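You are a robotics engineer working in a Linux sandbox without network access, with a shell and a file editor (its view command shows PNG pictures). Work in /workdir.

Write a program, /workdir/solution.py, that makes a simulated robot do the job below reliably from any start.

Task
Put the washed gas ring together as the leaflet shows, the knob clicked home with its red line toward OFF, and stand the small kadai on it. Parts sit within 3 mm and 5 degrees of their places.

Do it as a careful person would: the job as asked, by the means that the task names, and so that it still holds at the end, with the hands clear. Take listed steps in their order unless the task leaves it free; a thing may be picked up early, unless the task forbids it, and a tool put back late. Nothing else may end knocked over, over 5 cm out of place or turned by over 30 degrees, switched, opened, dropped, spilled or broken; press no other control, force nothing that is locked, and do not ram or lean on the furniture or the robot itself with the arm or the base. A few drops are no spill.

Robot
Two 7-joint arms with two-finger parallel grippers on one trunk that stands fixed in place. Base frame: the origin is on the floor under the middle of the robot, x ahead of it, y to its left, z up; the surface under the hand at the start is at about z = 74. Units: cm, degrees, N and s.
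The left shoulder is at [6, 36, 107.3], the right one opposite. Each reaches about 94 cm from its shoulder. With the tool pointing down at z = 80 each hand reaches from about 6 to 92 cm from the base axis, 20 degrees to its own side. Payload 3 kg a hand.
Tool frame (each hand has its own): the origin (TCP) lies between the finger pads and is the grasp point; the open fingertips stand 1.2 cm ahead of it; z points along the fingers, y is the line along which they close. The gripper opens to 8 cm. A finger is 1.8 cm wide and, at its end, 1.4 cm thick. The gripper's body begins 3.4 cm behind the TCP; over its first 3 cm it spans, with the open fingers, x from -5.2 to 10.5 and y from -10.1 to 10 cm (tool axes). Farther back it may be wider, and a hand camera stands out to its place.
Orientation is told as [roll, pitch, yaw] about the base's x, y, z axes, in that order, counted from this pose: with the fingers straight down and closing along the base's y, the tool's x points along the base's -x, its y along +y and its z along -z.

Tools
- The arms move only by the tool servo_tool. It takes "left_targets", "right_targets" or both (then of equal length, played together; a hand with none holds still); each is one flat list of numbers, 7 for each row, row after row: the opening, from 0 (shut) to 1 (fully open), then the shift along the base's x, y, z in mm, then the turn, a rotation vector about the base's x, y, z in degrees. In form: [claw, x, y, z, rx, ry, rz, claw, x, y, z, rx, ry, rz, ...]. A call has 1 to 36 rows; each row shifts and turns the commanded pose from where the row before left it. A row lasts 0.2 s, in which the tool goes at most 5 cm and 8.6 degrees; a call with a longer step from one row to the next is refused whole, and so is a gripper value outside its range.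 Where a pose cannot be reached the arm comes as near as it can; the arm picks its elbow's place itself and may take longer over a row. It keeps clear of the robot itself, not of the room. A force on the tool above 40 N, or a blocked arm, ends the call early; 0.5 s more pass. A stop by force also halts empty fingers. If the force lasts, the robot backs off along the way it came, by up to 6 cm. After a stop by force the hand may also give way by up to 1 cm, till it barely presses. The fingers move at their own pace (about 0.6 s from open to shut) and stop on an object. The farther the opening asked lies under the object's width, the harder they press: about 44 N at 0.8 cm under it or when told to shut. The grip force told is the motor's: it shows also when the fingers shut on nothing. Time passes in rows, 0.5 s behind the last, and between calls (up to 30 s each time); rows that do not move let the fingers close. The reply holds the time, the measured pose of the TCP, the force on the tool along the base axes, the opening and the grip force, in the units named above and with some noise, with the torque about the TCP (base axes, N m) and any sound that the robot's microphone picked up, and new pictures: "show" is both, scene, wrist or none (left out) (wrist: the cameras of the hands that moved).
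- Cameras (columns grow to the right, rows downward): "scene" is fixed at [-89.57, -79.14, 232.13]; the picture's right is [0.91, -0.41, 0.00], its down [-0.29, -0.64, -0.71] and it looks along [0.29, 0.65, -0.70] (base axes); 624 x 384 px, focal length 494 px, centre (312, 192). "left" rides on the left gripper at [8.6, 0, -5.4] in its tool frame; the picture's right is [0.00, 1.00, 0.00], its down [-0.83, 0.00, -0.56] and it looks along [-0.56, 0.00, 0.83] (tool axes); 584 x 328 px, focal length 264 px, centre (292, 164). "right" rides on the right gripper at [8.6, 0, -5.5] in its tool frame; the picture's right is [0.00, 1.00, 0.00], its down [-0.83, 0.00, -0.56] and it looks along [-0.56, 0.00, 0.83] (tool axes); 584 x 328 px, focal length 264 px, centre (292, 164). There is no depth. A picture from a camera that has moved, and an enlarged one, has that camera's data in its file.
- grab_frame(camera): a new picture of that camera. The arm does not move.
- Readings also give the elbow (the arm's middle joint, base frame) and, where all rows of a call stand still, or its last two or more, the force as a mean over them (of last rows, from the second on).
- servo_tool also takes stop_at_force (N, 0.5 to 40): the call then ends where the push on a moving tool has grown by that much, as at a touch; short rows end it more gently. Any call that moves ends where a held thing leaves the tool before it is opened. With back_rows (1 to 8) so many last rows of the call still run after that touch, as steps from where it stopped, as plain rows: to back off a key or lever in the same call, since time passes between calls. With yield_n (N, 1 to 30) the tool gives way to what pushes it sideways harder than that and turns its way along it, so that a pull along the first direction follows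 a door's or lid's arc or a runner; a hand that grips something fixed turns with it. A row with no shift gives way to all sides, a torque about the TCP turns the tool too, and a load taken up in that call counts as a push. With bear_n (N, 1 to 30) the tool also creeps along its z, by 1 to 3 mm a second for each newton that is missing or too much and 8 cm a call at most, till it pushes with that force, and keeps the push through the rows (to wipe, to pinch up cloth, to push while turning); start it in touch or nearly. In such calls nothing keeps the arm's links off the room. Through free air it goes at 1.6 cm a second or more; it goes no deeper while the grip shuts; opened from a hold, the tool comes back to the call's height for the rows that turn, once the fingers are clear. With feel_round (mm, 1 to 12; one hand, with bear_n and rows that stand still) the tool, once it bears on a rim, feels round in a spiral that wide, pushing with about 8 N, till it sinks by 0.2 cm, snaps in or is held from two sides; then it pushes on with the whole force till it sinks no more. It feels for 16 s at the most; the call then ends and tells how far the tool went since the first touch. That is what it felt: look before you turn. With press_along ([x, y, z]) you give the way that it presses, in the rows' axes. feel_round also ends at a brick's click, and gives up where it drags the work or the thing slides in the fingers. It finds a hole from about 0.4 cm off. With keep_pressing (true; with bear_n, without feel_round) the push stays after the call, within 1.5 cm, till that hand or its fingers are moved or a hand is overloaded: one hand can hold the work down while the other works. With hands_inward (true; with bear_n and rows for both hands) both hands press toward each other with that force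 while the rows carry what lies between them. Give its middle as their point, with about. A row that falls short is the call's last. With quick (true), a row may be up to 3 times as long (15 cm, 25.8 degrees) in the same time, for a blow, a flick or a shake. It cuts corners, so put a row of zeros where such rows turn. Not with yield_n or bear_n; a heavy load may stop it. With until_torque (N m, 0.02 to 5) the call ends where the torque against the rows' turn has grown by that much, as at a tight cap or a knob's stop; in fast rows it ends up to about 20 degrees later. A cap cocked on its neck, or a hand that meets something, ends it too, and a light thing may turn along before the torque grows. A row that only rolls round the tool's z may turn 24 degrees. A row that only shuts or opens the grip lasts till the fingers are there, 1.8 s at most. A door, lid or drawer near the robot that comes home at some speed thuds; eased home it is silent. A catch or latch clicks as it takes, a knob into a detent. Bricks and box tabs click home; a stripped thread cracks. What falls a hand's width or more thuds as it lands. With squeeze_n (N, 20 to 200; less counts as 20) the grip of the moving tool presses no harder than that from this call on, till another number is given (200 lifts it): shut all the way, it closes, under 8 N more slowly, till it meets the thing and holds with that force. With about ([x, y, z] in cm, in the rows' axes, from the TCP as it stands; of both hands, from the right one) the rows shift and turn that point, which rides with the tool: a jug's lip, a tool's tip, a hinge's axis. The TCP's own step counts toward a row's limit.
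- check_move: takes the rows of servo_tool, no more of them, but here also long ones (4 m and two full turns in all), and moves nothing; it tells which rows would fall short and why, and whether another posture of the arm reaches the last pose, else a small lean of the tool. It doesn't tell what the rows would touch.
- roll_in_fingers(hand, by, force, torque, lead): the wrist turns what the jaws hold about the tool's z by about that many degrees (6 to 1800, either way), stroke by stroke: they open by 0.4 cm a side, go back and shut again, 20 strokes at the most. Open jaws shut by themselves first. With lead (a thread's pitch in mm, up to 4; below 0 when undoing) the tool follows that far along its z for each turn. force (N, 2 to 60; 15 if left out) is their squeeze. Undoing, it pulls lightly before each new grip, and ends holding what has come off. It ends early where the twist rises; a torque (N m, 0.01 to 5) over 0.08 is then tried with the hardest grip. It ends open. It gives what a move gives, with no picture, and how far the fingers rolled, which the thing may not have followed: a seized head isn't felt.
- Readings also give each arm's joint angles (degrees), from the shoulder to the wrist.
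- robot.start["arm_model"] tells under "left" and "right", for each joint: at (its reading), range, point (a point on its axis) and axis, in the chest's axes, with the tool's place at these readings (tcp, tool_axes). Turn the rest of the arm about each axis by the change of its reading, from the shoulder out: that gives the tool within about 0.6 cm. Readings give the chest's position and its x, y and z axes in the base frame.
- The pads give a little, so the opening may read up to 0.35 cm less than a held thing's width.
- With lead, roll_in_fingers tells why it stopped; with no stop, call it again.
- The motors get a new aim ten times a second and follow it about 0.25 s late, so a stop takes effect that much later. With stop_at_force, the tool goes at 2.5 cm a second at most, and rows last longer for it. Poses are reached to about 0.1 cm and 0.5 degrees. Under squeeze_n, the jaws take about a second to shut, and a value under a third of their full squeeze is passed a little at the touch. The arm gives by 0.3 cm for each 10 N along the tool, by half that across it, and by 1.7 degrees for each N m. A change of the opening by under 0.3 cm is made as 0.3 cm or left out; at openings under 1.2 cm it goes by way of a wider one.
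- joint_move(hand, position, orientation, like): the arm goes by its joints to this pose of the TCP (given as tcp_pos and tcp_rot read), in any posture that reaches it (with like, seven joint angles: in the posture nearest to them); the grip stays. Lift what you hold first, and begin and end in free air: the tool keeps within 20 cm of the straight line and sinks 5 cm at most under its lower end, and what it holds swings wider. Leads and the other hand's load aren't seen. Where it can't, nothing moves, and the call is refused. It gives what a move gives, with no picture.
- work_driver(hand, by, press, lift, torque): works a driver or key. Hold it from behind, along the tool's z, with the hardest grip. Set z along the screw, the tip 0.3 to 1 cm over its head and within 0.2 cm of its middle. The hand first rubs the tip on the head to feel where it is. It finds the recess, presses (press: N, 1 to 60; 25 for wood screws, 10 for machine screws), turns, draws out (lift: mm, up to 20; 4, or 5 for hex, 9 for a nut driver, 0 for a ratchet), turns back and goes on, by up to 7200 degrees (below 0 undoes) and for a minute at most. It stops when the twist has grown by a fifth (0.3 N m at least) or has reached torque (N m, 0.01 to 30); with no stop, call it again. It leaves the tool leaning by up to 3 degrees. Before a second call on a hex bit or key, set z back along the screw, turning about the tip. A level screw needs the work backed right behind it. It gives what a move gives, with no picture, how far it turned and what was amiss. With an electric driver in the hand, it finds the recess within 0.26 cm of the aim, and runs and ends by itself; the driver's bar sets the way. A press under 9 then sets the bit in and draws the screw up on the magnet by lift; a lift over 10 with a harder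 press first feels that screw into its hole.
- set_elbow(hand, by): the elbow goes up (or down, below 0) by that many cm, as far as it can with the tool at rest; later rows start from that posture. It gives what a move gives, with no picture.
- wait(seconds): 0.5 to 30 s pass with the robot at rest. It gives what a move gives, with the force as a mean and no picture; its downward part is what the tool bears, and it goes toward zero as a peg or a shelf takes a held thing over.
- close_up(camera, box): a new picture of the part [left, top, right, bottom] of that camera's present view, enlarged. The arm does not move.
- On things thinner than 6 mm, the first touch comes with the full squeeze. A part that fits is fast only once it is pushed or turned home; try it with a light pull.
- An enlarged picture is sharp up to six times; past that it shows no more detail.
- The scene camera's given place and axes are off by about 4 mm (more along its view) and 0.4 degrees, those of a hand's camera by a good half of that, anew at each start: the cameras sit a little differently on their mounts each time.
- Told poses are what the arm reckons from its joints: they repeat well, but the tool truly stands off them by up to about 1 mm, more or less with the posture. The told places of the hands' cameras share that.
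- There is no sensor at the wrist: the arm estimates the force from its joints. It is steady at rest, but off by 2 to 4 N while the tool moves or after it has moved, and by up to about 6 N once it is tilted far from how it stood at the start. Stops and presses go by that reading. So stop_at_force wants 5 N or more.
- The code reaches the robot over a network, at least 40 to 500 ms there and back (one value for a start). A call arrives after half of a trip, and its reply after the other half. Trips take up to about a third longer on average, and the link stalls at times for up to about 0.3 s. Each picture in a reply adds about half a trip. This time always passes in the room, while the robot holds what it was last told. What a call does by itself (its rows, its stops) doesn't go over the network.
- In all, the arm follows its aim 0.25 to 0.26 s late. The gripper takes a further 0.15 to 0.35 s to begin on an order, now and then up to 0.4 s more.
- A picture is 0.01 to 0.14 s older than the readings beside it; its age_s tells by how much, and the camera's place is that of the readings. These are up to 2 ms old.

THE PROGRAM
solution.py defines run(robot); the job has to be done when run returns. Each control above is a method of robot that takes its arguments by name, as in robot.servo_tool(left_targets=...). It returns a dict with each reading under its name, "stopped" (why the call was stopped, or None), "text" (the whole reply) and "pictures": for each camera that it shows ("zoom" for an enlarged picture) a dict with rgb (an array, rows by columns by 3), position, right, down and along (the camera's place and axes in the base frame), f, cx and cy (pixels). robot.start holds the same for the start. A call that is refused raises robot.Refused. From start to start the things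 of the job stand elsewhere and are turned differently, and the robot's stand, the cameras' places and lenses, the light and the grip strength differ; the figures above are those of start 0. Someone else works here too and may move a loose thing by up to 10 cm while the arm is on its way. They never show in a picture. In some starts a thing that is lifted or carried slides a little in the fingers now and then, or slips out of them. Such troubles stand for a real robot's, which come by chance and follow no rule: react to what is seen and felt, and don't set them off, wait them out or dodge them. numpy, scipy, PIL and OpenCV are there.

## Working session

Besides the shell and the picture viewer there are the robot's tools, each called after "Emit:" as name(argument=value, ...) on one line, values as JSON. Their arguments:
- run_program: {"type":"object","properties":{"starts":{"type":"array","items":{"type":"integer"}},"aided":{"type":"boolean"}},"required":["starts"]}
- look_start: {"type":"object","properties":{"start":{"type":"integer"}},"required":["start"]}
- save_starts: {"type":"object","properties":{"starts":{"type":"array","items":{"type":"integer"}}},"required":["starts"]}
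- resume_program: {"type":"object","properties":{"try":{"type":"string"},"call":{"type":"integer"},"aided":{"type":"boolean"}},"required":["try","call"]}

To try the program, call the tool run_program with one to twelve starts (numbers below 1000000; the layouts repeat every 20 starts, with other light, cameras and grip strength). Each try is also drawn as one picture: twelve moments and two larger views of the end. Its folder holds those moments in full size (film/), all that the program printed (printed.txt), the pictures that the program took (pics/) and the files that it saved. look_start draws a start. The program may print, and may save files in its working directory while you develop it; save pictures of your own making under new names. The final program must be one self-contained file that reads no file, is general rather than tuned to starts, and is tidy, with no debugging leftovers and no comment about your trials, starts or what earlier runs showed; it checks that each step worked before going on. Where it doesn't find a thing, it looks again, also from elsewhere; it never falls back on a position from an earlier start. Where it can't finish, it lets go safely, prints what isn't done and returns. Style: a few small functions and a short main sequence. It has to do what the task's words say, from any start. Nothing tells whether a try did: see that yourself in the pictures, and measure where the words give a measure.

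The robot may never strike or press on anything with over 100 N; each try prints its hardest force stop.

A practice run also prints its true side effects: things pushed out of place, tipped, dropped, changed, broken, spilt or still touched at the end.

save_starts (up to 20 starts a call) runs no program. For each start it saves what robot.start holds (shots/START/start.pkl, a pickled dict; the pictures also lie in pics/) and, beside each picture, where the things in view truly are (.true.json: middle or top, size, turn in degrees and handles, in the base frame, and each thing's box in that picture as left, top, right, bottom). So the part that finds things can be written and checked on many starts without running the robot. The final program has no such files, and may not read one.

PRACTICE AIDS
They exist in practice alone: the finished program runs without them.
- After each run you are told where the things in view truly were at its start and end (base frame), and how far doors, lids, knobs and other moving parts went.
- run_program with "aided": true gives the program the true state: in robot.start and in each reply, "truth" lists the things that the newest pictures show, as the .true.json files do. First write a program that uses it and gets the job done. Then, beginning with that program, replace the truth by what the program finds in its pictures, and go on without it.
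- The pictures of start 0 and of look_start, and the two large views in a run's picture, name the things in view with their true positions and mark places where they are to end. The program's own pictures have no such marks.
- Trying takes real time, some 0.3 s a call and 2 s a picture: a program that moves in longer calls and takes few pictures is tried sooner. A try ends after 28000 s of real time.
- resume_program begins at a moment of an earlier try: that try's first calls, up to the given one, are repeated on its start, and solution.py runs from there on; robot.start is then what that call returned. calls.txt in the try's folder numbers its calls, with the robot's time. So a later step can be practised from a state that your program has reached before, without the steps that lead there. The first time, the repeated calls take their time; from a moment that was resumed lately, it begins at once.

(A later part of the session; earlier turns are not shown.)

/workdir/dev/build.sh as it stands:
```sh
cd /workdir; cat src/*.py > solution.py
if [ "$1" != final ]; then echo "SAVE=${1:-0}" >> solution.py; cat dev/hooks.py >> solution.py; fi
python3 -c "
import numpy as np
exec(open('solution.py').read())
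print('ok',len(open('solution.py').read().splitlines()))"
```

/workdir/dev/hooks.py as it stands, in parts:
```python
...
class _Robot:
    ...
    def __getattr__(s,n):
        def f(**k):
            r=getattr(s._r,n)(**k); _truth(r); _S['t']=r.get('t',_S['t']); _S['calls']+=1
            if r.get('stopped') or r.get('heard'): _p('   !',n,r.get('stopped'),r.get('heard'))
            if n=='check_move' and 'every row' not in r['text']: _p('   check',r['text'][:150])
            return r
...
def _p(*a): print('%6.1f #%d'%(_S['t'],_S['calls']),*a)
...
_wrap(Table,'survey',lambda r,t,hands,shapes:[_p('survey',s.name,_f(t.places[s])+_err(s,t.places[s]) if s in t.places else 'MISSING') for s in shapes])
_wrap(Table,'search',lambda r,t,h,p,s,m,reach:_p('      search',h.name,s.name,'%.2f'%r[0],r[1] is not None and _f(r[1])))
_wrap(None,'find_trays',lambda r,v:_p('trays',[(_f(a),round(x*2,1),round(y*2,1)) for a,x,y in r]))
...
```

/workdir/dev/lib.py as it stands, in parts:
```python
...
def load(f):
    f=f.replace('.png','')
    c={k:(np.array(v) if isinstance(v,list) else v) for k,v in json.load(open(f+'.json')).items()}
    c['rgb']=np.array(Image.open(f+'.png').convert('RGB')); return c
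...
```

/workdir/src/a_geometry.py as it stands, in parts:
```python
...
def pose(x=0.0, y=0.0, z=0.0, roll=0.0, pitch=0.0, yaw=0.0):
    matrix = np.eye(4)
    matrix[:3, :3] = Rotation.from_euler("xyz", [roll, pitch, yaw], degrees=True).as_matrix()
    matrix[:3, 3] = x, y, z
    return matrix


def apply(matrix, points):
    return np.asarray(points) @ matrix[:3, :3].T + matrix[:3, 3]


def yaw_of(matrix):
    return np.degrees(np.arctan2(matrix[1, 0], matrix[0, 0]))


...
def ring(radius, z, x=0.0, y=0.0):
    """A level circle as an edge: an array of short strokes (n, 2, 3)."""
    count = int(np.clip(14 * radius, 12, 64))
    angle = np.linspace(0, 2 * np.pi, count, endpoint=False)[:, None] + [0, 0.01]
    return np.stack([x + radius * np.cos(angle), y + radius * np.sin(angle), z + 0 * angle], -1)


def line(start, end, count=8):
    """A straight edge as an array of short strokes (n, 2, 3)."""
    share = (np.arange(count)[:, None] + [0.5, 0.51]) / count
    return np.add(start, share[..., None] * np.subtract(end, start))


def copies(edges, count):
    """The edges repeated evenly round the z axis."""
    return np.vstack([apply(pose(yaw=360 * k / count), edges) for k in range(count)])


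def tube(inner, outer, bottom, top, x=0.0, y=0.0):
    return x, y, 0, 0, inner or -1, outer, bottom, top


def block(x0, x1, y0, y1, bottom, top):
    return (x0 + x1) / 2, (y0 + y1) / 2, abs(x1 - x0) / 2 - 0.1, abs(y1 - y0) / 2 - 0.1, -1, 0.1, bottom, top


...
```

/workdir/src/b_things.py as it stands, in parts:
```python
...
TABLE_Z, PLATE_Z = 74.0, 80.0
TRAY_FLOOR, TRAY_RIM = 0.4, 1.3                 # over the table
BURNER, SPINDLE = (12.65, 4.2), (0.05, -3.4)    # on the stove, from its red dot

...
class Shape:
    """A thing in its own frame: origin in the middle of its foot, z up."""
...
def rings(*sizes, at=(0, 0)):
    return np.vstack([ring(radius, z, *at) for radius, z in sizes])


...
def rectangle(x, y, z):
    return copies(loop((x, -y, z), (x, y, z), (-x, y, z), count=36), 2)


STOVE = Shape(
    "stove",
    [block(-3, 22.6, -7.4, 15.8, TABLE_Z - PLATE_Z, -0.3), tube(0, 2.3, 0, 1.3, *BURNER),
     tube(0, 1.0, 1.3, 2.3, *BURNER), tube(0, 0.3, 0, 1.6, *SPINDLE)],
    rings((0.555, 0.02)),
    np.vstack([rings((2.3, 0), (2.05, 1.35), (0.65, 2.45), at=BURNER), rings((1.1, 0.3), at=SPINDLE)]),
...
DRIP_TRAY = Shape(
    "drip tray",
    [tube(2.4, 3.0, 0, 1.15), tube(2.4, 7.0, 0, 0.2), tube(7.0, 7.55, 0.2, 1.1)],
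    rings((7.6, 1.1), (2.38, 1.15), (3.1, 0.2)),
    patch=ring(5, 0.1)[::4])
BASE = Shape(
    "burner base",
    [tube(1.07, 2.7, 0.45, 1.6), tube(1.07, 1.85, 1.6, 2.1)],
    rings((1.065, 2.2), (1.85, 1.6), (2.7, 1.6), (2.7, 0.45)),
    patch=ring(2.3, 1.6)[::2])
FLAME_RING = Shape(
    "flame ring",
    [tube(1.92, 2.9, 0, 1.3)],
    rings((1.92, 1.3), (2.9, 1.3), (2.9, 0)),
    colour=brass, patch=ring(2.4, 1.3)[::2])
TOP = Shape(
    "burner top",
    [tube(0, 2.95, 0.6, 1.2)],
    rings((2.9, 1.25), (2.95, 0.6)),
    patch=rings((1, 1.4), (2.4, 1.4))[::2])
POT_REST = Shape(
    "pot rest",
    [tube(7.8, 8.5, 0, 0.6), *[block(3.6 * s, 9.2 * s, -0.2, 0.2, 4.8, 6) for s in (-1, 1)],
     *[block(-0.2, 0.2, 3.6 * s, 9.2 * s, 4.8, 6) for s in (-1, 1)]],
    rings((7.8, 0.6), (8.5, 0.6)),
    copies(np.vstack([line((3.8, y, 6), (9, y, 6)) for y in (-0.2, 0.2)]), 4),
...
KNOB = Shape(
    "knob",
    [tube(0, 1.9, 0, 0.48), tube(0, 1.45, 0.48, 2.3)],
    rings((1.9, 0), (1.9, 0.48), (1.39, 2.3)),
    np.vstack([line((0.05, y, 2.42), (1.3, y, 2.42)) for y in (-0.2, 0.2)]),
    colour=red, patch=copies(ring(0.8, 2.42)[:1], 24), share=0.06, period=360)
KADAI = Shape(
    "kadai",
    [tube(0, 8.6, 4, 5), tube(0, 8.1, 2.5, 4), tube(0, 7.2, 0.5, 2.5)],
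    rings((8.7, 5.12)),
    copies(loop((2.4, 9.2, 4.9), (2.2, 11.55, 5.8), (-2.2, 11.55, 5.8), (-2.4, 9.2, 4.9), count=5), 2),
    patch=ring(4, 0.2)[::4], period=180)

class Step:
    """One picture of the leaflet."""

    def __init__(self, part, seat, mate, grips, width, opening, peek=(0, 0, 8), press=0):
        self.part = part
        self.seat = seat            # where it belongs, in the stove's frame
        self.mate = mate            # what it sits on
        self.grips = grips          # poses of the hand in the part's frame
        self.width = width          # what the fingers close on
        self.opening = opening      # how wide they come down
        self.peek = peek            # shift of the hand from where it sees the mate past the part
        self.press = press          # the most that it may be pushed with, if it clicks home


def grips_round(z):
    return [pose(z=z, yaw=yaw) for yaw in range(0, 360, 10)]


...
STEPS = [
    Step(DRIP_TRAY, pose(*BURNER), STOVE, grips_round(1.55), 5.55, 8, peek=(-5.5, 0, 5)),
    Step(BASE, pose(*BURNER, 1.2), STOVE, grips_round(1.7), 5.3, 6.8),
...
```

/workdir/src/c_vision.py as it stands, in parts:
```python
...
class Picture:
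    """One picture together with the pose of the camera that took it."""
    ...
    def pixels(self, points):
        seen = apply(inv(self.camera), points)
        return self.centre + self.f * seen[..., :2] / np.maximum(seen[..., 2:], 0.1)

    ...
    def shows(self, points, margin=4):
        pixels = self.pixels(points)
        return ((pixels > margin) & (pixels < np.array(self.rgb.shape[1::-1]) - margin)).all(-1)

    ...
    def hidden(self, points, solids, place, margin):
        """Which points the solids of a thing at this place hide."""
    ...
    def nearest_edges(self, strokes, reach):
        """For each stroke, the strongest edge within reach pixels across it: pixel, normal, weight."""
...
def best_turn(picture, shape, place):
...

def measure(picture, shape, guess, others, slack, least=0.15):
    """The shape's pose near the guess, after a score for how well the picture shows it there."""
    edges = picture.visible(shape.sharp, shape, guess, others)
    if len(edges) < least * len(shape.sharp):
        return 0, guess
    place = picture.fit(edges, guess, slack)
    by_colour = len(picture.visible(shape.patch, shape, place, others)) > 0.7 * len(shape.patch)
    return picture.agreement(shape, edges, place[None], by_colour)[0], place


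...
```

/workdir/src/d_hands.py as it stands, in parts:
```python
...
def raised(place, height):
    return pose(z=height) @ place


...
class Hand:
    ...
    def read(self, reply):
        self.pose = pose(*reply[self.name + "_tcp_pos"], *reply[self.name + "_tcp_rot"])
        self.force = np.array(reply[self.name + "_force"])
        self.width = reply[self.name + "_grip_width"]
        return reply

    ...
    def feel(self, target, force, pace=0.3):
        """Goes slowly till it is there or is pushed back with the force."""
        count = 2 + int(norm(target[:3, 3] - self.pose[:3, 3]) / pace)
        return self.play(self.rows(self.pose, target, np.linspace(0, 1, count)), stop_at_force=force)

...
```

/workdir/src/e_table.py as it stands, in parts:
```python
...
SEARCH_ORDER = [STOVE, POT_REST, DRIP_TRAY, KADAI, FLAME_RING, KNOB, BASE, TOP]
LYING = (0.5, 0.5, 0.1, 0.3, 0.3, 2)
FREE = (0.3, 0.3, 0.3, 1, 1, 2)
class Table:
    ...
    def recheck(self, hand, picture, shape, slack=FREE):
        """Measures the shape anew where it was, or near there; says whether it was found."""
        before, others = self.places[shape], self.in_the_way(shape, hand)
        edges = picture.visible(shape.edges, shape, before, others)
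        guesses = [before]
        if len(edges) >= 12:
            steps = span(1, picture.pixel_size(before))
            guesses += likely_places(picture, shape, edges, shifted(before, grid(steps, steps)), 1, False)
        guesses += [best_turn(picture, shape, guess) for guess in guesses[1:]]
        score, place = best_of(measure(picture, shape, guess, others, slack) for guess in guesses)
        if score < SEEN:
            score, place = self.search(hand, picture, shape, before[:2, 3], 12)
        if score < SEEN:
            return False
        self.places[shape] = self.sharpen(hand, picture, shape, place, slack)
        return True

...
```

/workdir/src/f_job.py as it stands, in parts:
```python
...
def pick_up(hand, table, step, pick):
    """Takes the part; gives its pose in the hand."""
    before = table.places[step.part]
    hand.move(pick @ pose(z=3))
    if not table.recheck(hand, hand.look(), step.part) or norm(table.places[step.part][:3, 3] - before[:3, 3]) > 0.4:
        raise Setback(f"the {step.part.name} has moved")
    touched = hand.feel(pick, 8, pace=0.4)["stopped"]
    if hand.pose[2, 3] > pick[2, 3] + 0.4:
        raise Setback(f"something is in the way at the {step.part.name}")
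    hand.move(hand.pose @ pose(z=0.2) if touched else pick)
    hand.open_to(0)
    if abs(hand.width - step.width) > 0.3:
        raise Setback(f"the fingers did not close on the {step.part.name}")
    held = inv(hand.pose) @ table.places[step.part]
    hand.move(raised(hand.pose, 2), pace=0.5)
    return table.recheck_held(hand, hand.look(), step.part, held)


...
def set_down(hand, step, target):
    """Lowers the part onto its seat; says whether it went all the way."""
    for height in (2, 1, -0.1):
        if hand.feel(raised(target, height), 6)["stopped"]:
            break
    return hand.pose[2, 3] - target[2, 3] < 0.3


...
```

View /workdir/pics/a.png

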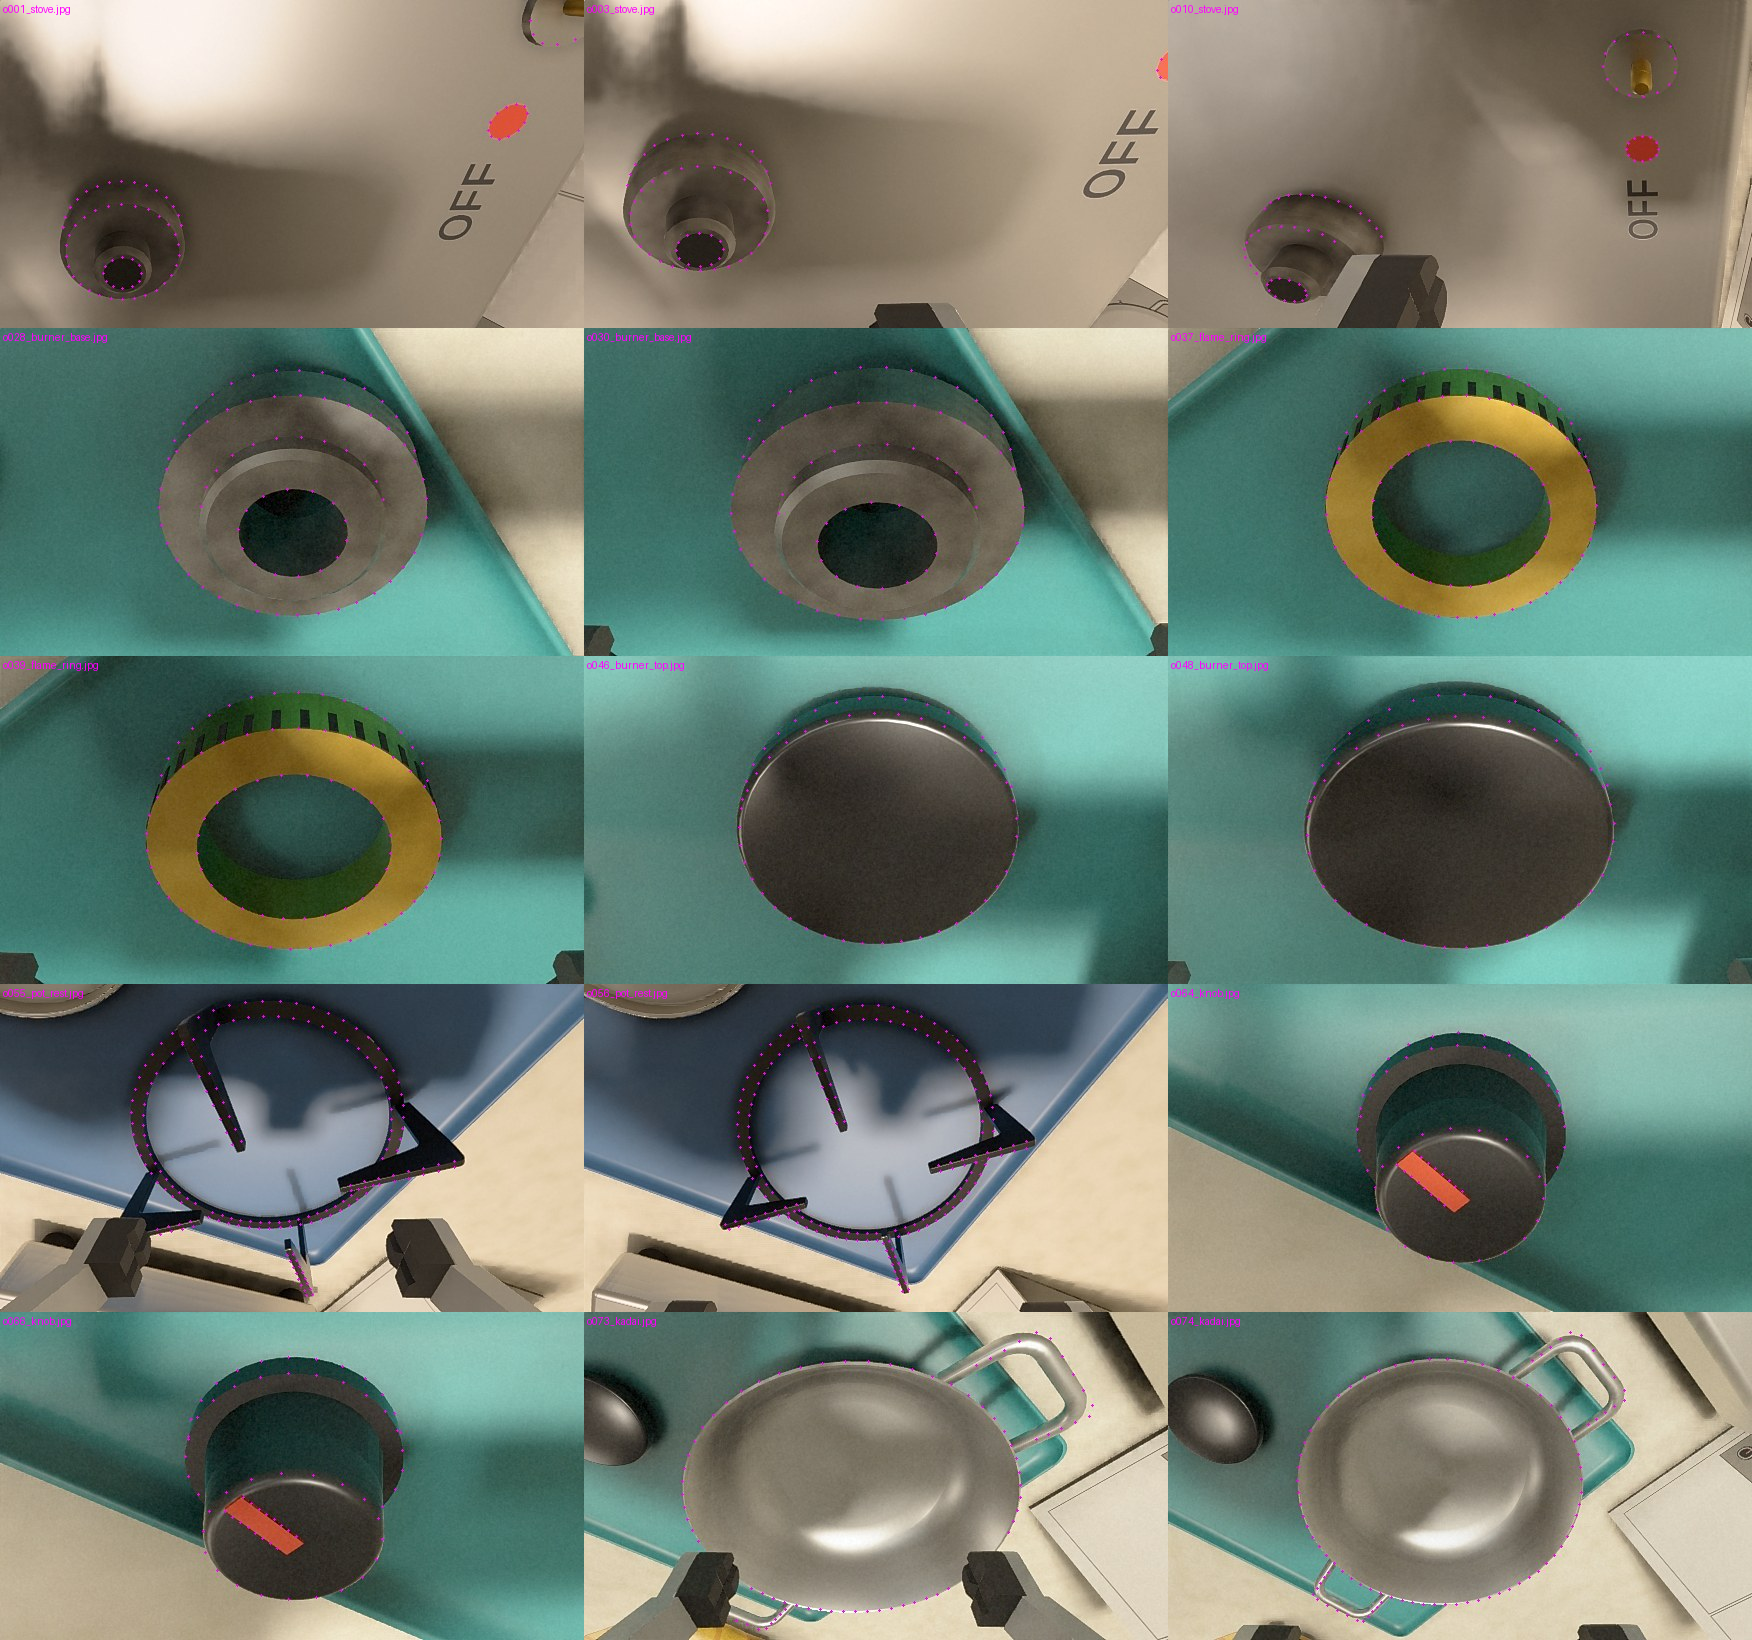

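```bash
cd /workdir; cat > dev/ba.py <<'E'
exec(open('/workdir/dev/lib.py').read())
from scipy.sparse import lil_matrix
def ringn(r,z,n,x=0,y=0):
    a=np.linspace(0,2*np.pi,n,endpoint=False)[:,None]+[0,.01]; return np.stack([x+r*np.cos(a),y+r*np.sin(a),z+0*a],-1)
def RS(p,n=48): return [ringn(p[i],p[i+1],n) for i in range(0,len(p),2)]
def handle(p,o): 
    x0,y0,z0,x1,y1,z1=p
    L=lambda a,b: line(a,b,5)
    return copies(np.vstack([L((s*(x0+o),9.2,z0),(s*(x1+o),10.8,z1)) for s in(-1,1)]+[L((-1.4,y1+o,y0),(1.4,y1+o,y0))]),2)
M={'stove':(STOVE,[.555,.02,12.65,4.2,2.3,0,2.05,1.35,.65,2.45,.05,-3.4,1.1,.3,1.0,1.35,1.1,0.],lambda p:[ringn(p[0],p[1],24)]+[ringn(p[i],p[i+1],32,p[2],p[3]) for i in(4,6,8,14)]+[ringn(p[i],p[i+1],24,p[10],p[11]) for i in (12,16)]),
 'drip tray':(DRIP_TRAY,[7.6,1.1,2.38,1.15,3.1,.2,2.72,1.15],RS),
 'burner base':(BASE,[1.065,2.2,1.85,1.6,2.7,1.6,2.7,.45,1.7,2.2],RS),
 'flame ring':(FLAME_RING,[1.92,1.3,2.9,1.3,2.9,0],RS),
 'burner top':(TOP,[2.9,1.25,2.95,.6],RS),
 'pot rest':(POT_REST,[7.8,.6,8.5,.6,.2,6],lambda p:RS(p[:4],64)+[copies(np.vstack([line((3.8,y,p[5]),(9,y,p[5])) for y in(-p[4],p[4])]),4)]),
 'knob':(KNOB,[1.9,0,1.9,.48,1.39,2.3,1.55,.48,.19,2.42],lambda p:RS(p[:8])+[np.vstack([line((.1,y,p[9]),(1.25,y,p[9])) for y in(-p[8],p[8])])]),
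 'kadai':(KADAI,[8.7,5.12,2.35,5.8,4.9,2.25,11.55,5.55,.3],lambda p:RS(p[:2],64)+[handle(p[2:8],p[8]),handle(p[2:8],-p[8])])}
logs=[e for d in sys.argv[2:] for f in glob.glob(f'runs/{d}/log.pkl') for e in pickle.load(open(f,'rb'))]
for name in (M if sys.argv[1]=='all' else sys.argv[1].split(',')):
    sh,p0,fn=M[name]; p0=np.array(p0,float); V=[]
    for e in logs:
        if e['name']!=name or e['truth'] is None: continue
        T=e['truth'][0]
        if sh.period==0: T=pose(*T[:3,3])
        else: T=T@pose(yaw=round((yaw_of(e['place'])-yaw_of(T))/sh.period)*sh.period)
        pl=e['place'] if sh.period else pose(*e['place'][:3,3])
        V.append([Picture(e['zoom'],e['camera']),T,e['others'],np.r_[(inv(T)@pl)[:3,3],0,0,yaw_of(inv(T)@pl)]])
    n=len(p0); x=np.r_[p0,np.ravel([v[3] for v in V])]; sig=np.array([.08,.08,.06,.25,.25,.7])
    gid=np.concatenate([[k]*len(g) for k,g in enumerate(fn(p0))])
    for reach in (5,3,2,2):
        E=np.vstack(fn(x[:n])); obs=[]
        for i,(p,T,oth,_) in enumerate(V):
            pl=T@pose(*x[n+6*i:n+6*i+6]); P=apply(pl,E[:,0]); ok=p.shows(P)&~p.hidden(P,sh.solids,pl,-.08)
            for so,w in oth: ok&=~p.hidden(P,so,w,.15)
            obs.append((ok,*p.nearest_edges(apply(pl,E[ok]),reach)))
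        def res(x,raw=False):
            E=np.vstack(fn(x[:n]))[:,0]; r=[]
            for i,((p,T,_,_),(ok,q,nn,w)) in enumerate(zip(V,obs)):
                c=x[n+6*i:n+6*i+6]; m=((p.pixels(apply(T@pose(*c),E[ok]))-q)*nn).sum(1)
                if raw: r.append(m); continue
                m=m*w; r+=[.4*m/np.sqrt(np.hypot(1,m*5/reach)),c/sig]
            return np.concatenate(r if raw else r+[(x[:n]-p0)/.15])
        S=lil_matrix((len(res(x)),len(x))); S[:,:n]=1; k=0
        for i,o in enumerate(obs): m=o[0].sum()+6; S[k:k+m,n+6*i:n+6*i+6]=1; k+=m
        x=least_squares(res,x,jac_sparsity=S,x_scale=np.r_[[.03]*n,np.tile(sig,len(V))],max_nfev=25).x
    r=res(x,True); g=np.concatenate([gid[o[0]] for o in obs]); w=np.concatenate([o[3] for o in obs]); C=x[n:].reshape(-1,6)
    print(name,len(V),x[:n].round(3).tolist()); print('   groups med|r|,w,n',[(round(float(np.median(abs(r[g==k]))),2),round(float(w[g==k].mean()),2),int((g==k).sum())) for k in np.unique(g)]); print('   pose mean',C.mean(0).round(2),'sd',C.std(0).round(2))
E
time python3 dev/ba.py all '012_*'
```

```text
stove 72 [0.554, -0.052, 12.585, 4.221, 2.298, -0.101, 2.082, 1.133, 0.646, 2.329, 0.003, -3.302, 1.101, 0.202, 1.007, 1.347, 1.12, -0.057]
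   groups med|r|,w,n [(0.28, 0.89, 1341), (0.35, 0.84, 961), (0.43, 0.8, 203), (0.18, 0.94, 1557), (0.84, 0.72, 978), (0.28, 0.84, 1155), (0.55, 0.77, 1150)]
   pose mean [-0.01  0.01 -0.   -0.    0.    0.  ] sd [0.06 0.05 0.02 0.02 0.05 0.28]
drip tray 36 [7.558, 0.95, 2.38, 1.035, 3.106, 0.207, 2.767, 1.037]
   groups med|r|,w,n [(0.37, 0.98, 898), (0.2, 0.96, 1728), (0.8, 0.97, 912), (0.59, 0.95, 576)]
   pose mean [ 0. -0. -0.  0.  0. -0.] sd [0.07 0.07 0.01 0.01 0.01 0.  ]
burner base 36 [1.053, 2.2, 1.842, 1.607, 2.69, 1.597, 2.69, 0.506, 1.691, 2.201]
   groups med|r|,w,n [(0.16, 1.0, 1728), (0.27, 0.88, 925), (0.29, 0.99, 1728), (0.33, 0.9, 834), (0.31, 0.92, 1728)]
   pose mean [ 0.   -0.01  0.   -0.01  0.01 -0.  ] sd [0.05 0.06 0.1  0.03 0.04 0.01]
flame ring 36 [1.907, 1.284, 2.891, 1.277, 2.887, 0.001]
   groups med|r|,w,n [(0.19, 0.98, 1728), (0.26, 0.95, 1728), (0.23, 0.95, 817)]
   pose mean [ 0.02 -0.03 -0.   -0.01  0.01 -0.  ] sd [0.06 0.07 0.07 0.03 0.03 0.  ]
burner top 36 [2.896, 1.221, 2.933, 0.594]
   groups med|r|,w,n [(0.47, 0.87, 1728), (0.45, 0.91, 815)]
   pose mean [ 0.    0.01 -0.   -0.01  0.   -0.  ] sd [0.06 0.06 0.03 0.02 0.02 0.  ]
pot rest 36 [7.739, 0.558, 8.493, 0.555, 0.184, 5.832]
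   groups med|r|,w,n [(0.23, 0.96, 2109), (0.23, 0.9, 2010), (0.27, 0.94, 1345)]
   pose mean [-0.01 -0.   -0.    0.02 -0.    0.15] sd [0.04 0.06 0.01 0.04 0.04 0.26]
knob 29 [1.887, 0.048, 1.885, 0.525, 1.391, 2.273, 1.539, 0.54, 0.187, 2.481]
   groups med|r|,w,n [(0.31, 0.9, 746), (0.3, 0.99, 967), (0.61, 0.87, 1392), (0.36, 0.95, 842), (0.27, 0.99, 464)]
   pose mean [-0.   -0.02  0.    0.   -0.    0.01] sd [0.07 0.06 0.06 0.03 0.03 0.07]
kadai 27 [8.665, 5.165, 2.368, 5.83, 5.061, 2.194, 11.39, 5.632, 0.203]
   groups med|r|,w,n [(0.49, 0.93, 1481), (0.72, 0.88, 544), (0.84, 0.87, 585)]
   pose mean [ 0.   -0.    0.    0.01  0.01  0.08] sd [0.05 0.03 0.03 0.04 0.03 0.36]
real	0m32.606s
user	0m31.580s
sys	0m0.803s
```

```bash
cd /workdir; python3 - <<'E'
s=open('src/b_things.py').read()
a=s.index('STOVE = Shape('); b=s.index('class Step:')
s=s[:a]+'''def handle(side):
    """One edge of the tube that a handle of the kadai is bent from."""
    arms = [line((way * (2.37 + side), 9.2, 5.05), (way * (2.2 + side), 10.8, 5.62), 5) for way in (-1, 1)]
    return np.vstack(arms + [line((-1.4, 11.4 + side, 5.8), (1.4, 11.4 + side, 5.8), 5)])


STOVE = Shape(
    "stove",
    [block(-3, 22.6, -7.4, 15.8, TABLE_Z - PLATE_Z, -0.3), tube(0, 2.3, 0, 1.1, *BURNER),
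     tube(0, 1.0, 1.2, 2.2, *BURNER), tube(0, 0.3, 0, 1.6, *SPINDLE)],
    rings((0.555, 0.03)),
    np.vstack([rings((2.3, 0), (2.08, 1.22), (0.646, 2.42), (0.646, 2.42), at=BURNER), rings((1.1, 0.29), at=SPINDLE)]),
    rectangle(12.8, 11.6, 0) + (9.85, 4.2, 0),
    colour=red, patch=ring(0.25, 0), period=360)
DRIP_TRAY = Shape(
    "drip tray",
    [tube(2.4, 2.9, 0.3, 1.15), tube(2.4, 7.0, 0, 0.3), tube(7.0, 7.55, 0.3, 1.05)],
    rings((7.56, 1.1), (2.38, 1.19), (3.1, 0.35)),
    patch=ring(5, 0.3)[::4])
BASE = Shape(
    "burner base",
    [tube(1.07, 2.7, 0.5, 1.6), tube(1.07, 1.85, 1.6, 2.1)],
    rings((1.058, 2.2), (1.695, 2.2), (2.695, 1.6), (2.695, 0.5)),
    patch=ring(2.3, 1.6)[::2])
FLAME_RING = Shape(
    "flame ring",
    [tube(1.92, 2.9, 0, 1.3)],
    rings((1.91, 1.3), (2.895, 1.3), (2.89, 0.02)),
    colour=brass, patch=ring(2.4, 1.3)[::2])
TOP = Shape(
    "burner top",
    [tube(0, 2.95, 0.6, 1.2)],
    rings((2.9, 1.23), (2.94, 0.6)),
    patch=rings((1, 1.4), (2.4, 1.4))[::2])
POT_REST = Shape(
    "pot rest",
    [tube(7.75, 8.5, 0, 0.7), *[block(3.6 * way, 9.2 * way, -0.2, 0.2, 4.8, 6) for way in (-1, 1)],
     *[block(-0.2, 0.2, 3.6 * way, 9.2 * way, 4.8, 6) for way in (-1, 1)]],
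    rings((7.74, 0.7), (8.49, 0.7)),
    copies(np.vstack([line((3.8, y, 5.98), (9, y, 5.98)) for y in (-0.185, 0.185)]), 4),
    patch=ring(8.15, 0.7)[::4], period=90)
KNOB = Shape(
    "knob",
    [tube(0, 1.9, 0, 0.48), tube(0, 1.48, 0.48, 2.2)],
    rings((1.89, 0), (1.89, 0.49), (1.39, 2.24)),
    np.vstack([line((0.1, y, 2.44), (1.25, y, 2.44), 12) for y in (-0.187, 0.187)]),
    colour=red, patch=copies(ring(0.8, 2.44)[:1], 24), share=0.06, period=360)
KADAI = Shape(
    "kadai",
    [tube(0, 8.6, 4, 5), tube(0, 8.1, 2.5, 4), tube(0, 7.2, 0.5, 2.5)],
    rings((8.665, 5.14)),
    copies(np.vstack([handle(-0.22), handle(0.22)]), 2),
    patch=ring(4, 0.2)[::4], period=180)


'''+s[b:]
s=s.replace("(12.65, 4.2), (0.05, -3.4)","(12.59, 4.21), (0, -3.3)").replace("grips_round(1.55)","grips_round(1.68)")
open('src/b_things.py','w').write(s)
s=open('src/c_vision.py').read()
s=s.replace("least=0.15","least=0.1").replace("if len(edges) < least * len(shape.sharp):","if len(edges) < max(10, least * len(shape.sharp)):")
open('src/c_vision.py','w').write(s)
s=open('src/e_table.py').read()
s=s.replace('''        guesses += [best_turn(picture, shape, guess) for guess in guesses[1:]]
''','''        if shape is KNOB:
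            guesses += [best_turn(picture, shape, guess) for guess in guesses]
''').replace("LYING = (0.5, 0.5, 0.1, 0.3, 0.3, 2)","LYING = (0.5, 0.5, 0.05, 0.1, 0.1, 0.5)")
open('src/e_table.py','w').write(s)
s=open('src/f_job.py').read()
s=s.replace("hand.feel(pick, 8, pace=0.4)","hand.feel(pick, 8)").replace("hand.feel(raised(target, height), 6)","hand.feel(raised(target, height), 6, 0.2)")
open('src/f_job.py','w').write(s)
s=open('dev/hooks.py').read()
s=s.replace("_p('      search',h.name","reach<20 and _p('      search',h.name").replace("r.get('stopped'),r.get('heard')","(r.get('stopped') or '')[:90],r.get('heard')")
open('dev/hooks.py','w').write(s)
E
sh dev/build.sh 1
```

```text
ok 843
```

Emit:
run_program(starts=[1], aided=true)

```text
start 1: the program ran to its end; ended at 299 s after 269 calls; force stops 0; side effects: none; picture: runs/013_start1/film.png
truly, at the start (base frame, cm): single gas ring middle [52.9, 17.3, 78.2], turned 92.0 degrees; round drip tray middle [35.8, 53.9, 75.0], turned -91.0 degrees; grey burner base middle [40.6, -2.6, 75.5], turned 111.0 degrees; brass flame ring middle [34.9, -10.8, 75.0], turned -88.0 degrees; black burner top middle [42.1, -16.6, 75.1], turned -88.0 degrees; four prong pot rest middle [52.5, 44.9, 77.4], turned -91.0 degrees; small aluminium kadai middle [55.9, -9.6, 77.5], turned -90.0 degrees; black gas ring knob middle [37.2, -25.2, 75.6], turned -12.0 degrees; gas ring leaflet middle [78.0, 18.0, 87.3], turned -90.0 degrees; teal drying tray middle [47.5, -13.2, 74.6], turned -88.0 degrees; blue drying tray middle [45.0, 48.6, 74.6], turned -91.0 degrees; yellow napkin middle [66.1, -41.0, 74.6], its own corners [[58.6, -40.8, 74.1], [48.4, -50.4, 74.2], [67.1, -34.8, 74.2], [85.5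, -34.3, 74.9]], 54% lying open
truly, at the end (base frame, cm): single gas ring middle [52.9, 17.3, 78.2], turned 92.0 degrees; round drip tray middle [50.1, 17.2, 80.6], turned -88.0 degrees; four prong pot rest middle [50.1, 17.2, 83.0], turned -88.0 degrees; small aluminium kadai middle [49.9, 17.3, 89.1], turned -90.0 degrees; blue drying tray middle [45.0, 48.6, 74.6], turned -91.0 degrees
 277.4 #253    held [0.53 6.45 -5.87 | -8.5 16.4 57.8] was [0.59 6.42 -5.88 | -8.8 16.4 57.8] w 0.3
 277.4 #254    see o051 pot rest score 0.70 vis 0.21 [50.14 17.20 79.91 | 0.0 -0.1 47.3] zoomshift [-0.02  0.02 -0.  ]  err [ 0.04 -0.   -0.09] yaw 0.3 truetilt 0
 279.4 #257    see o052 kadai score 0.73 vis 0.13 [50.06 17.27 89.27 | 0.3 -0.1 2.6] zoomshift [-0.02  0.    0.  ]  err [ 0.16 -0.03  0.07] yaw 2.6 truetilt 0
 279.4 #257    held [0.52 6.43 -5.86 | -8.6 16.4 57.8] was [0.53 6.45 -5.87 | -8.5 16.4 57.8] w 0.3
 281.8 #258    feel off [ 0.02 -0.    0.02] F [ 0.9 -0.4 -0.9]
 283.6 #259    feel off [ 0.05 -0.04 -0.06] F [ 1.6 -1.9 -1.2]
 285.4 #260    feel off [-0.01 -0.02  0.12] F [ 0.9 -1.   0.5]
 286.8 #261    open 2.8 w 2.77 F [ 2.3 -0.2 -0.6]
 290.1 #265    see o053 kadai score 0.72 vis 0.59 [49.98 17.21 86.01 | 0.5 0.3 2.5] zoomshift [ 0.08 -0.05 -0.02]  err [ 0.08 -0.09  0.01] yaw 2.5 truetilt 0
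 290.1 #265 SEATED kadai [-0.15 0.02 0.01 | 0.5 0.3 0.0]
 298.8 #269 END cpu 12
```

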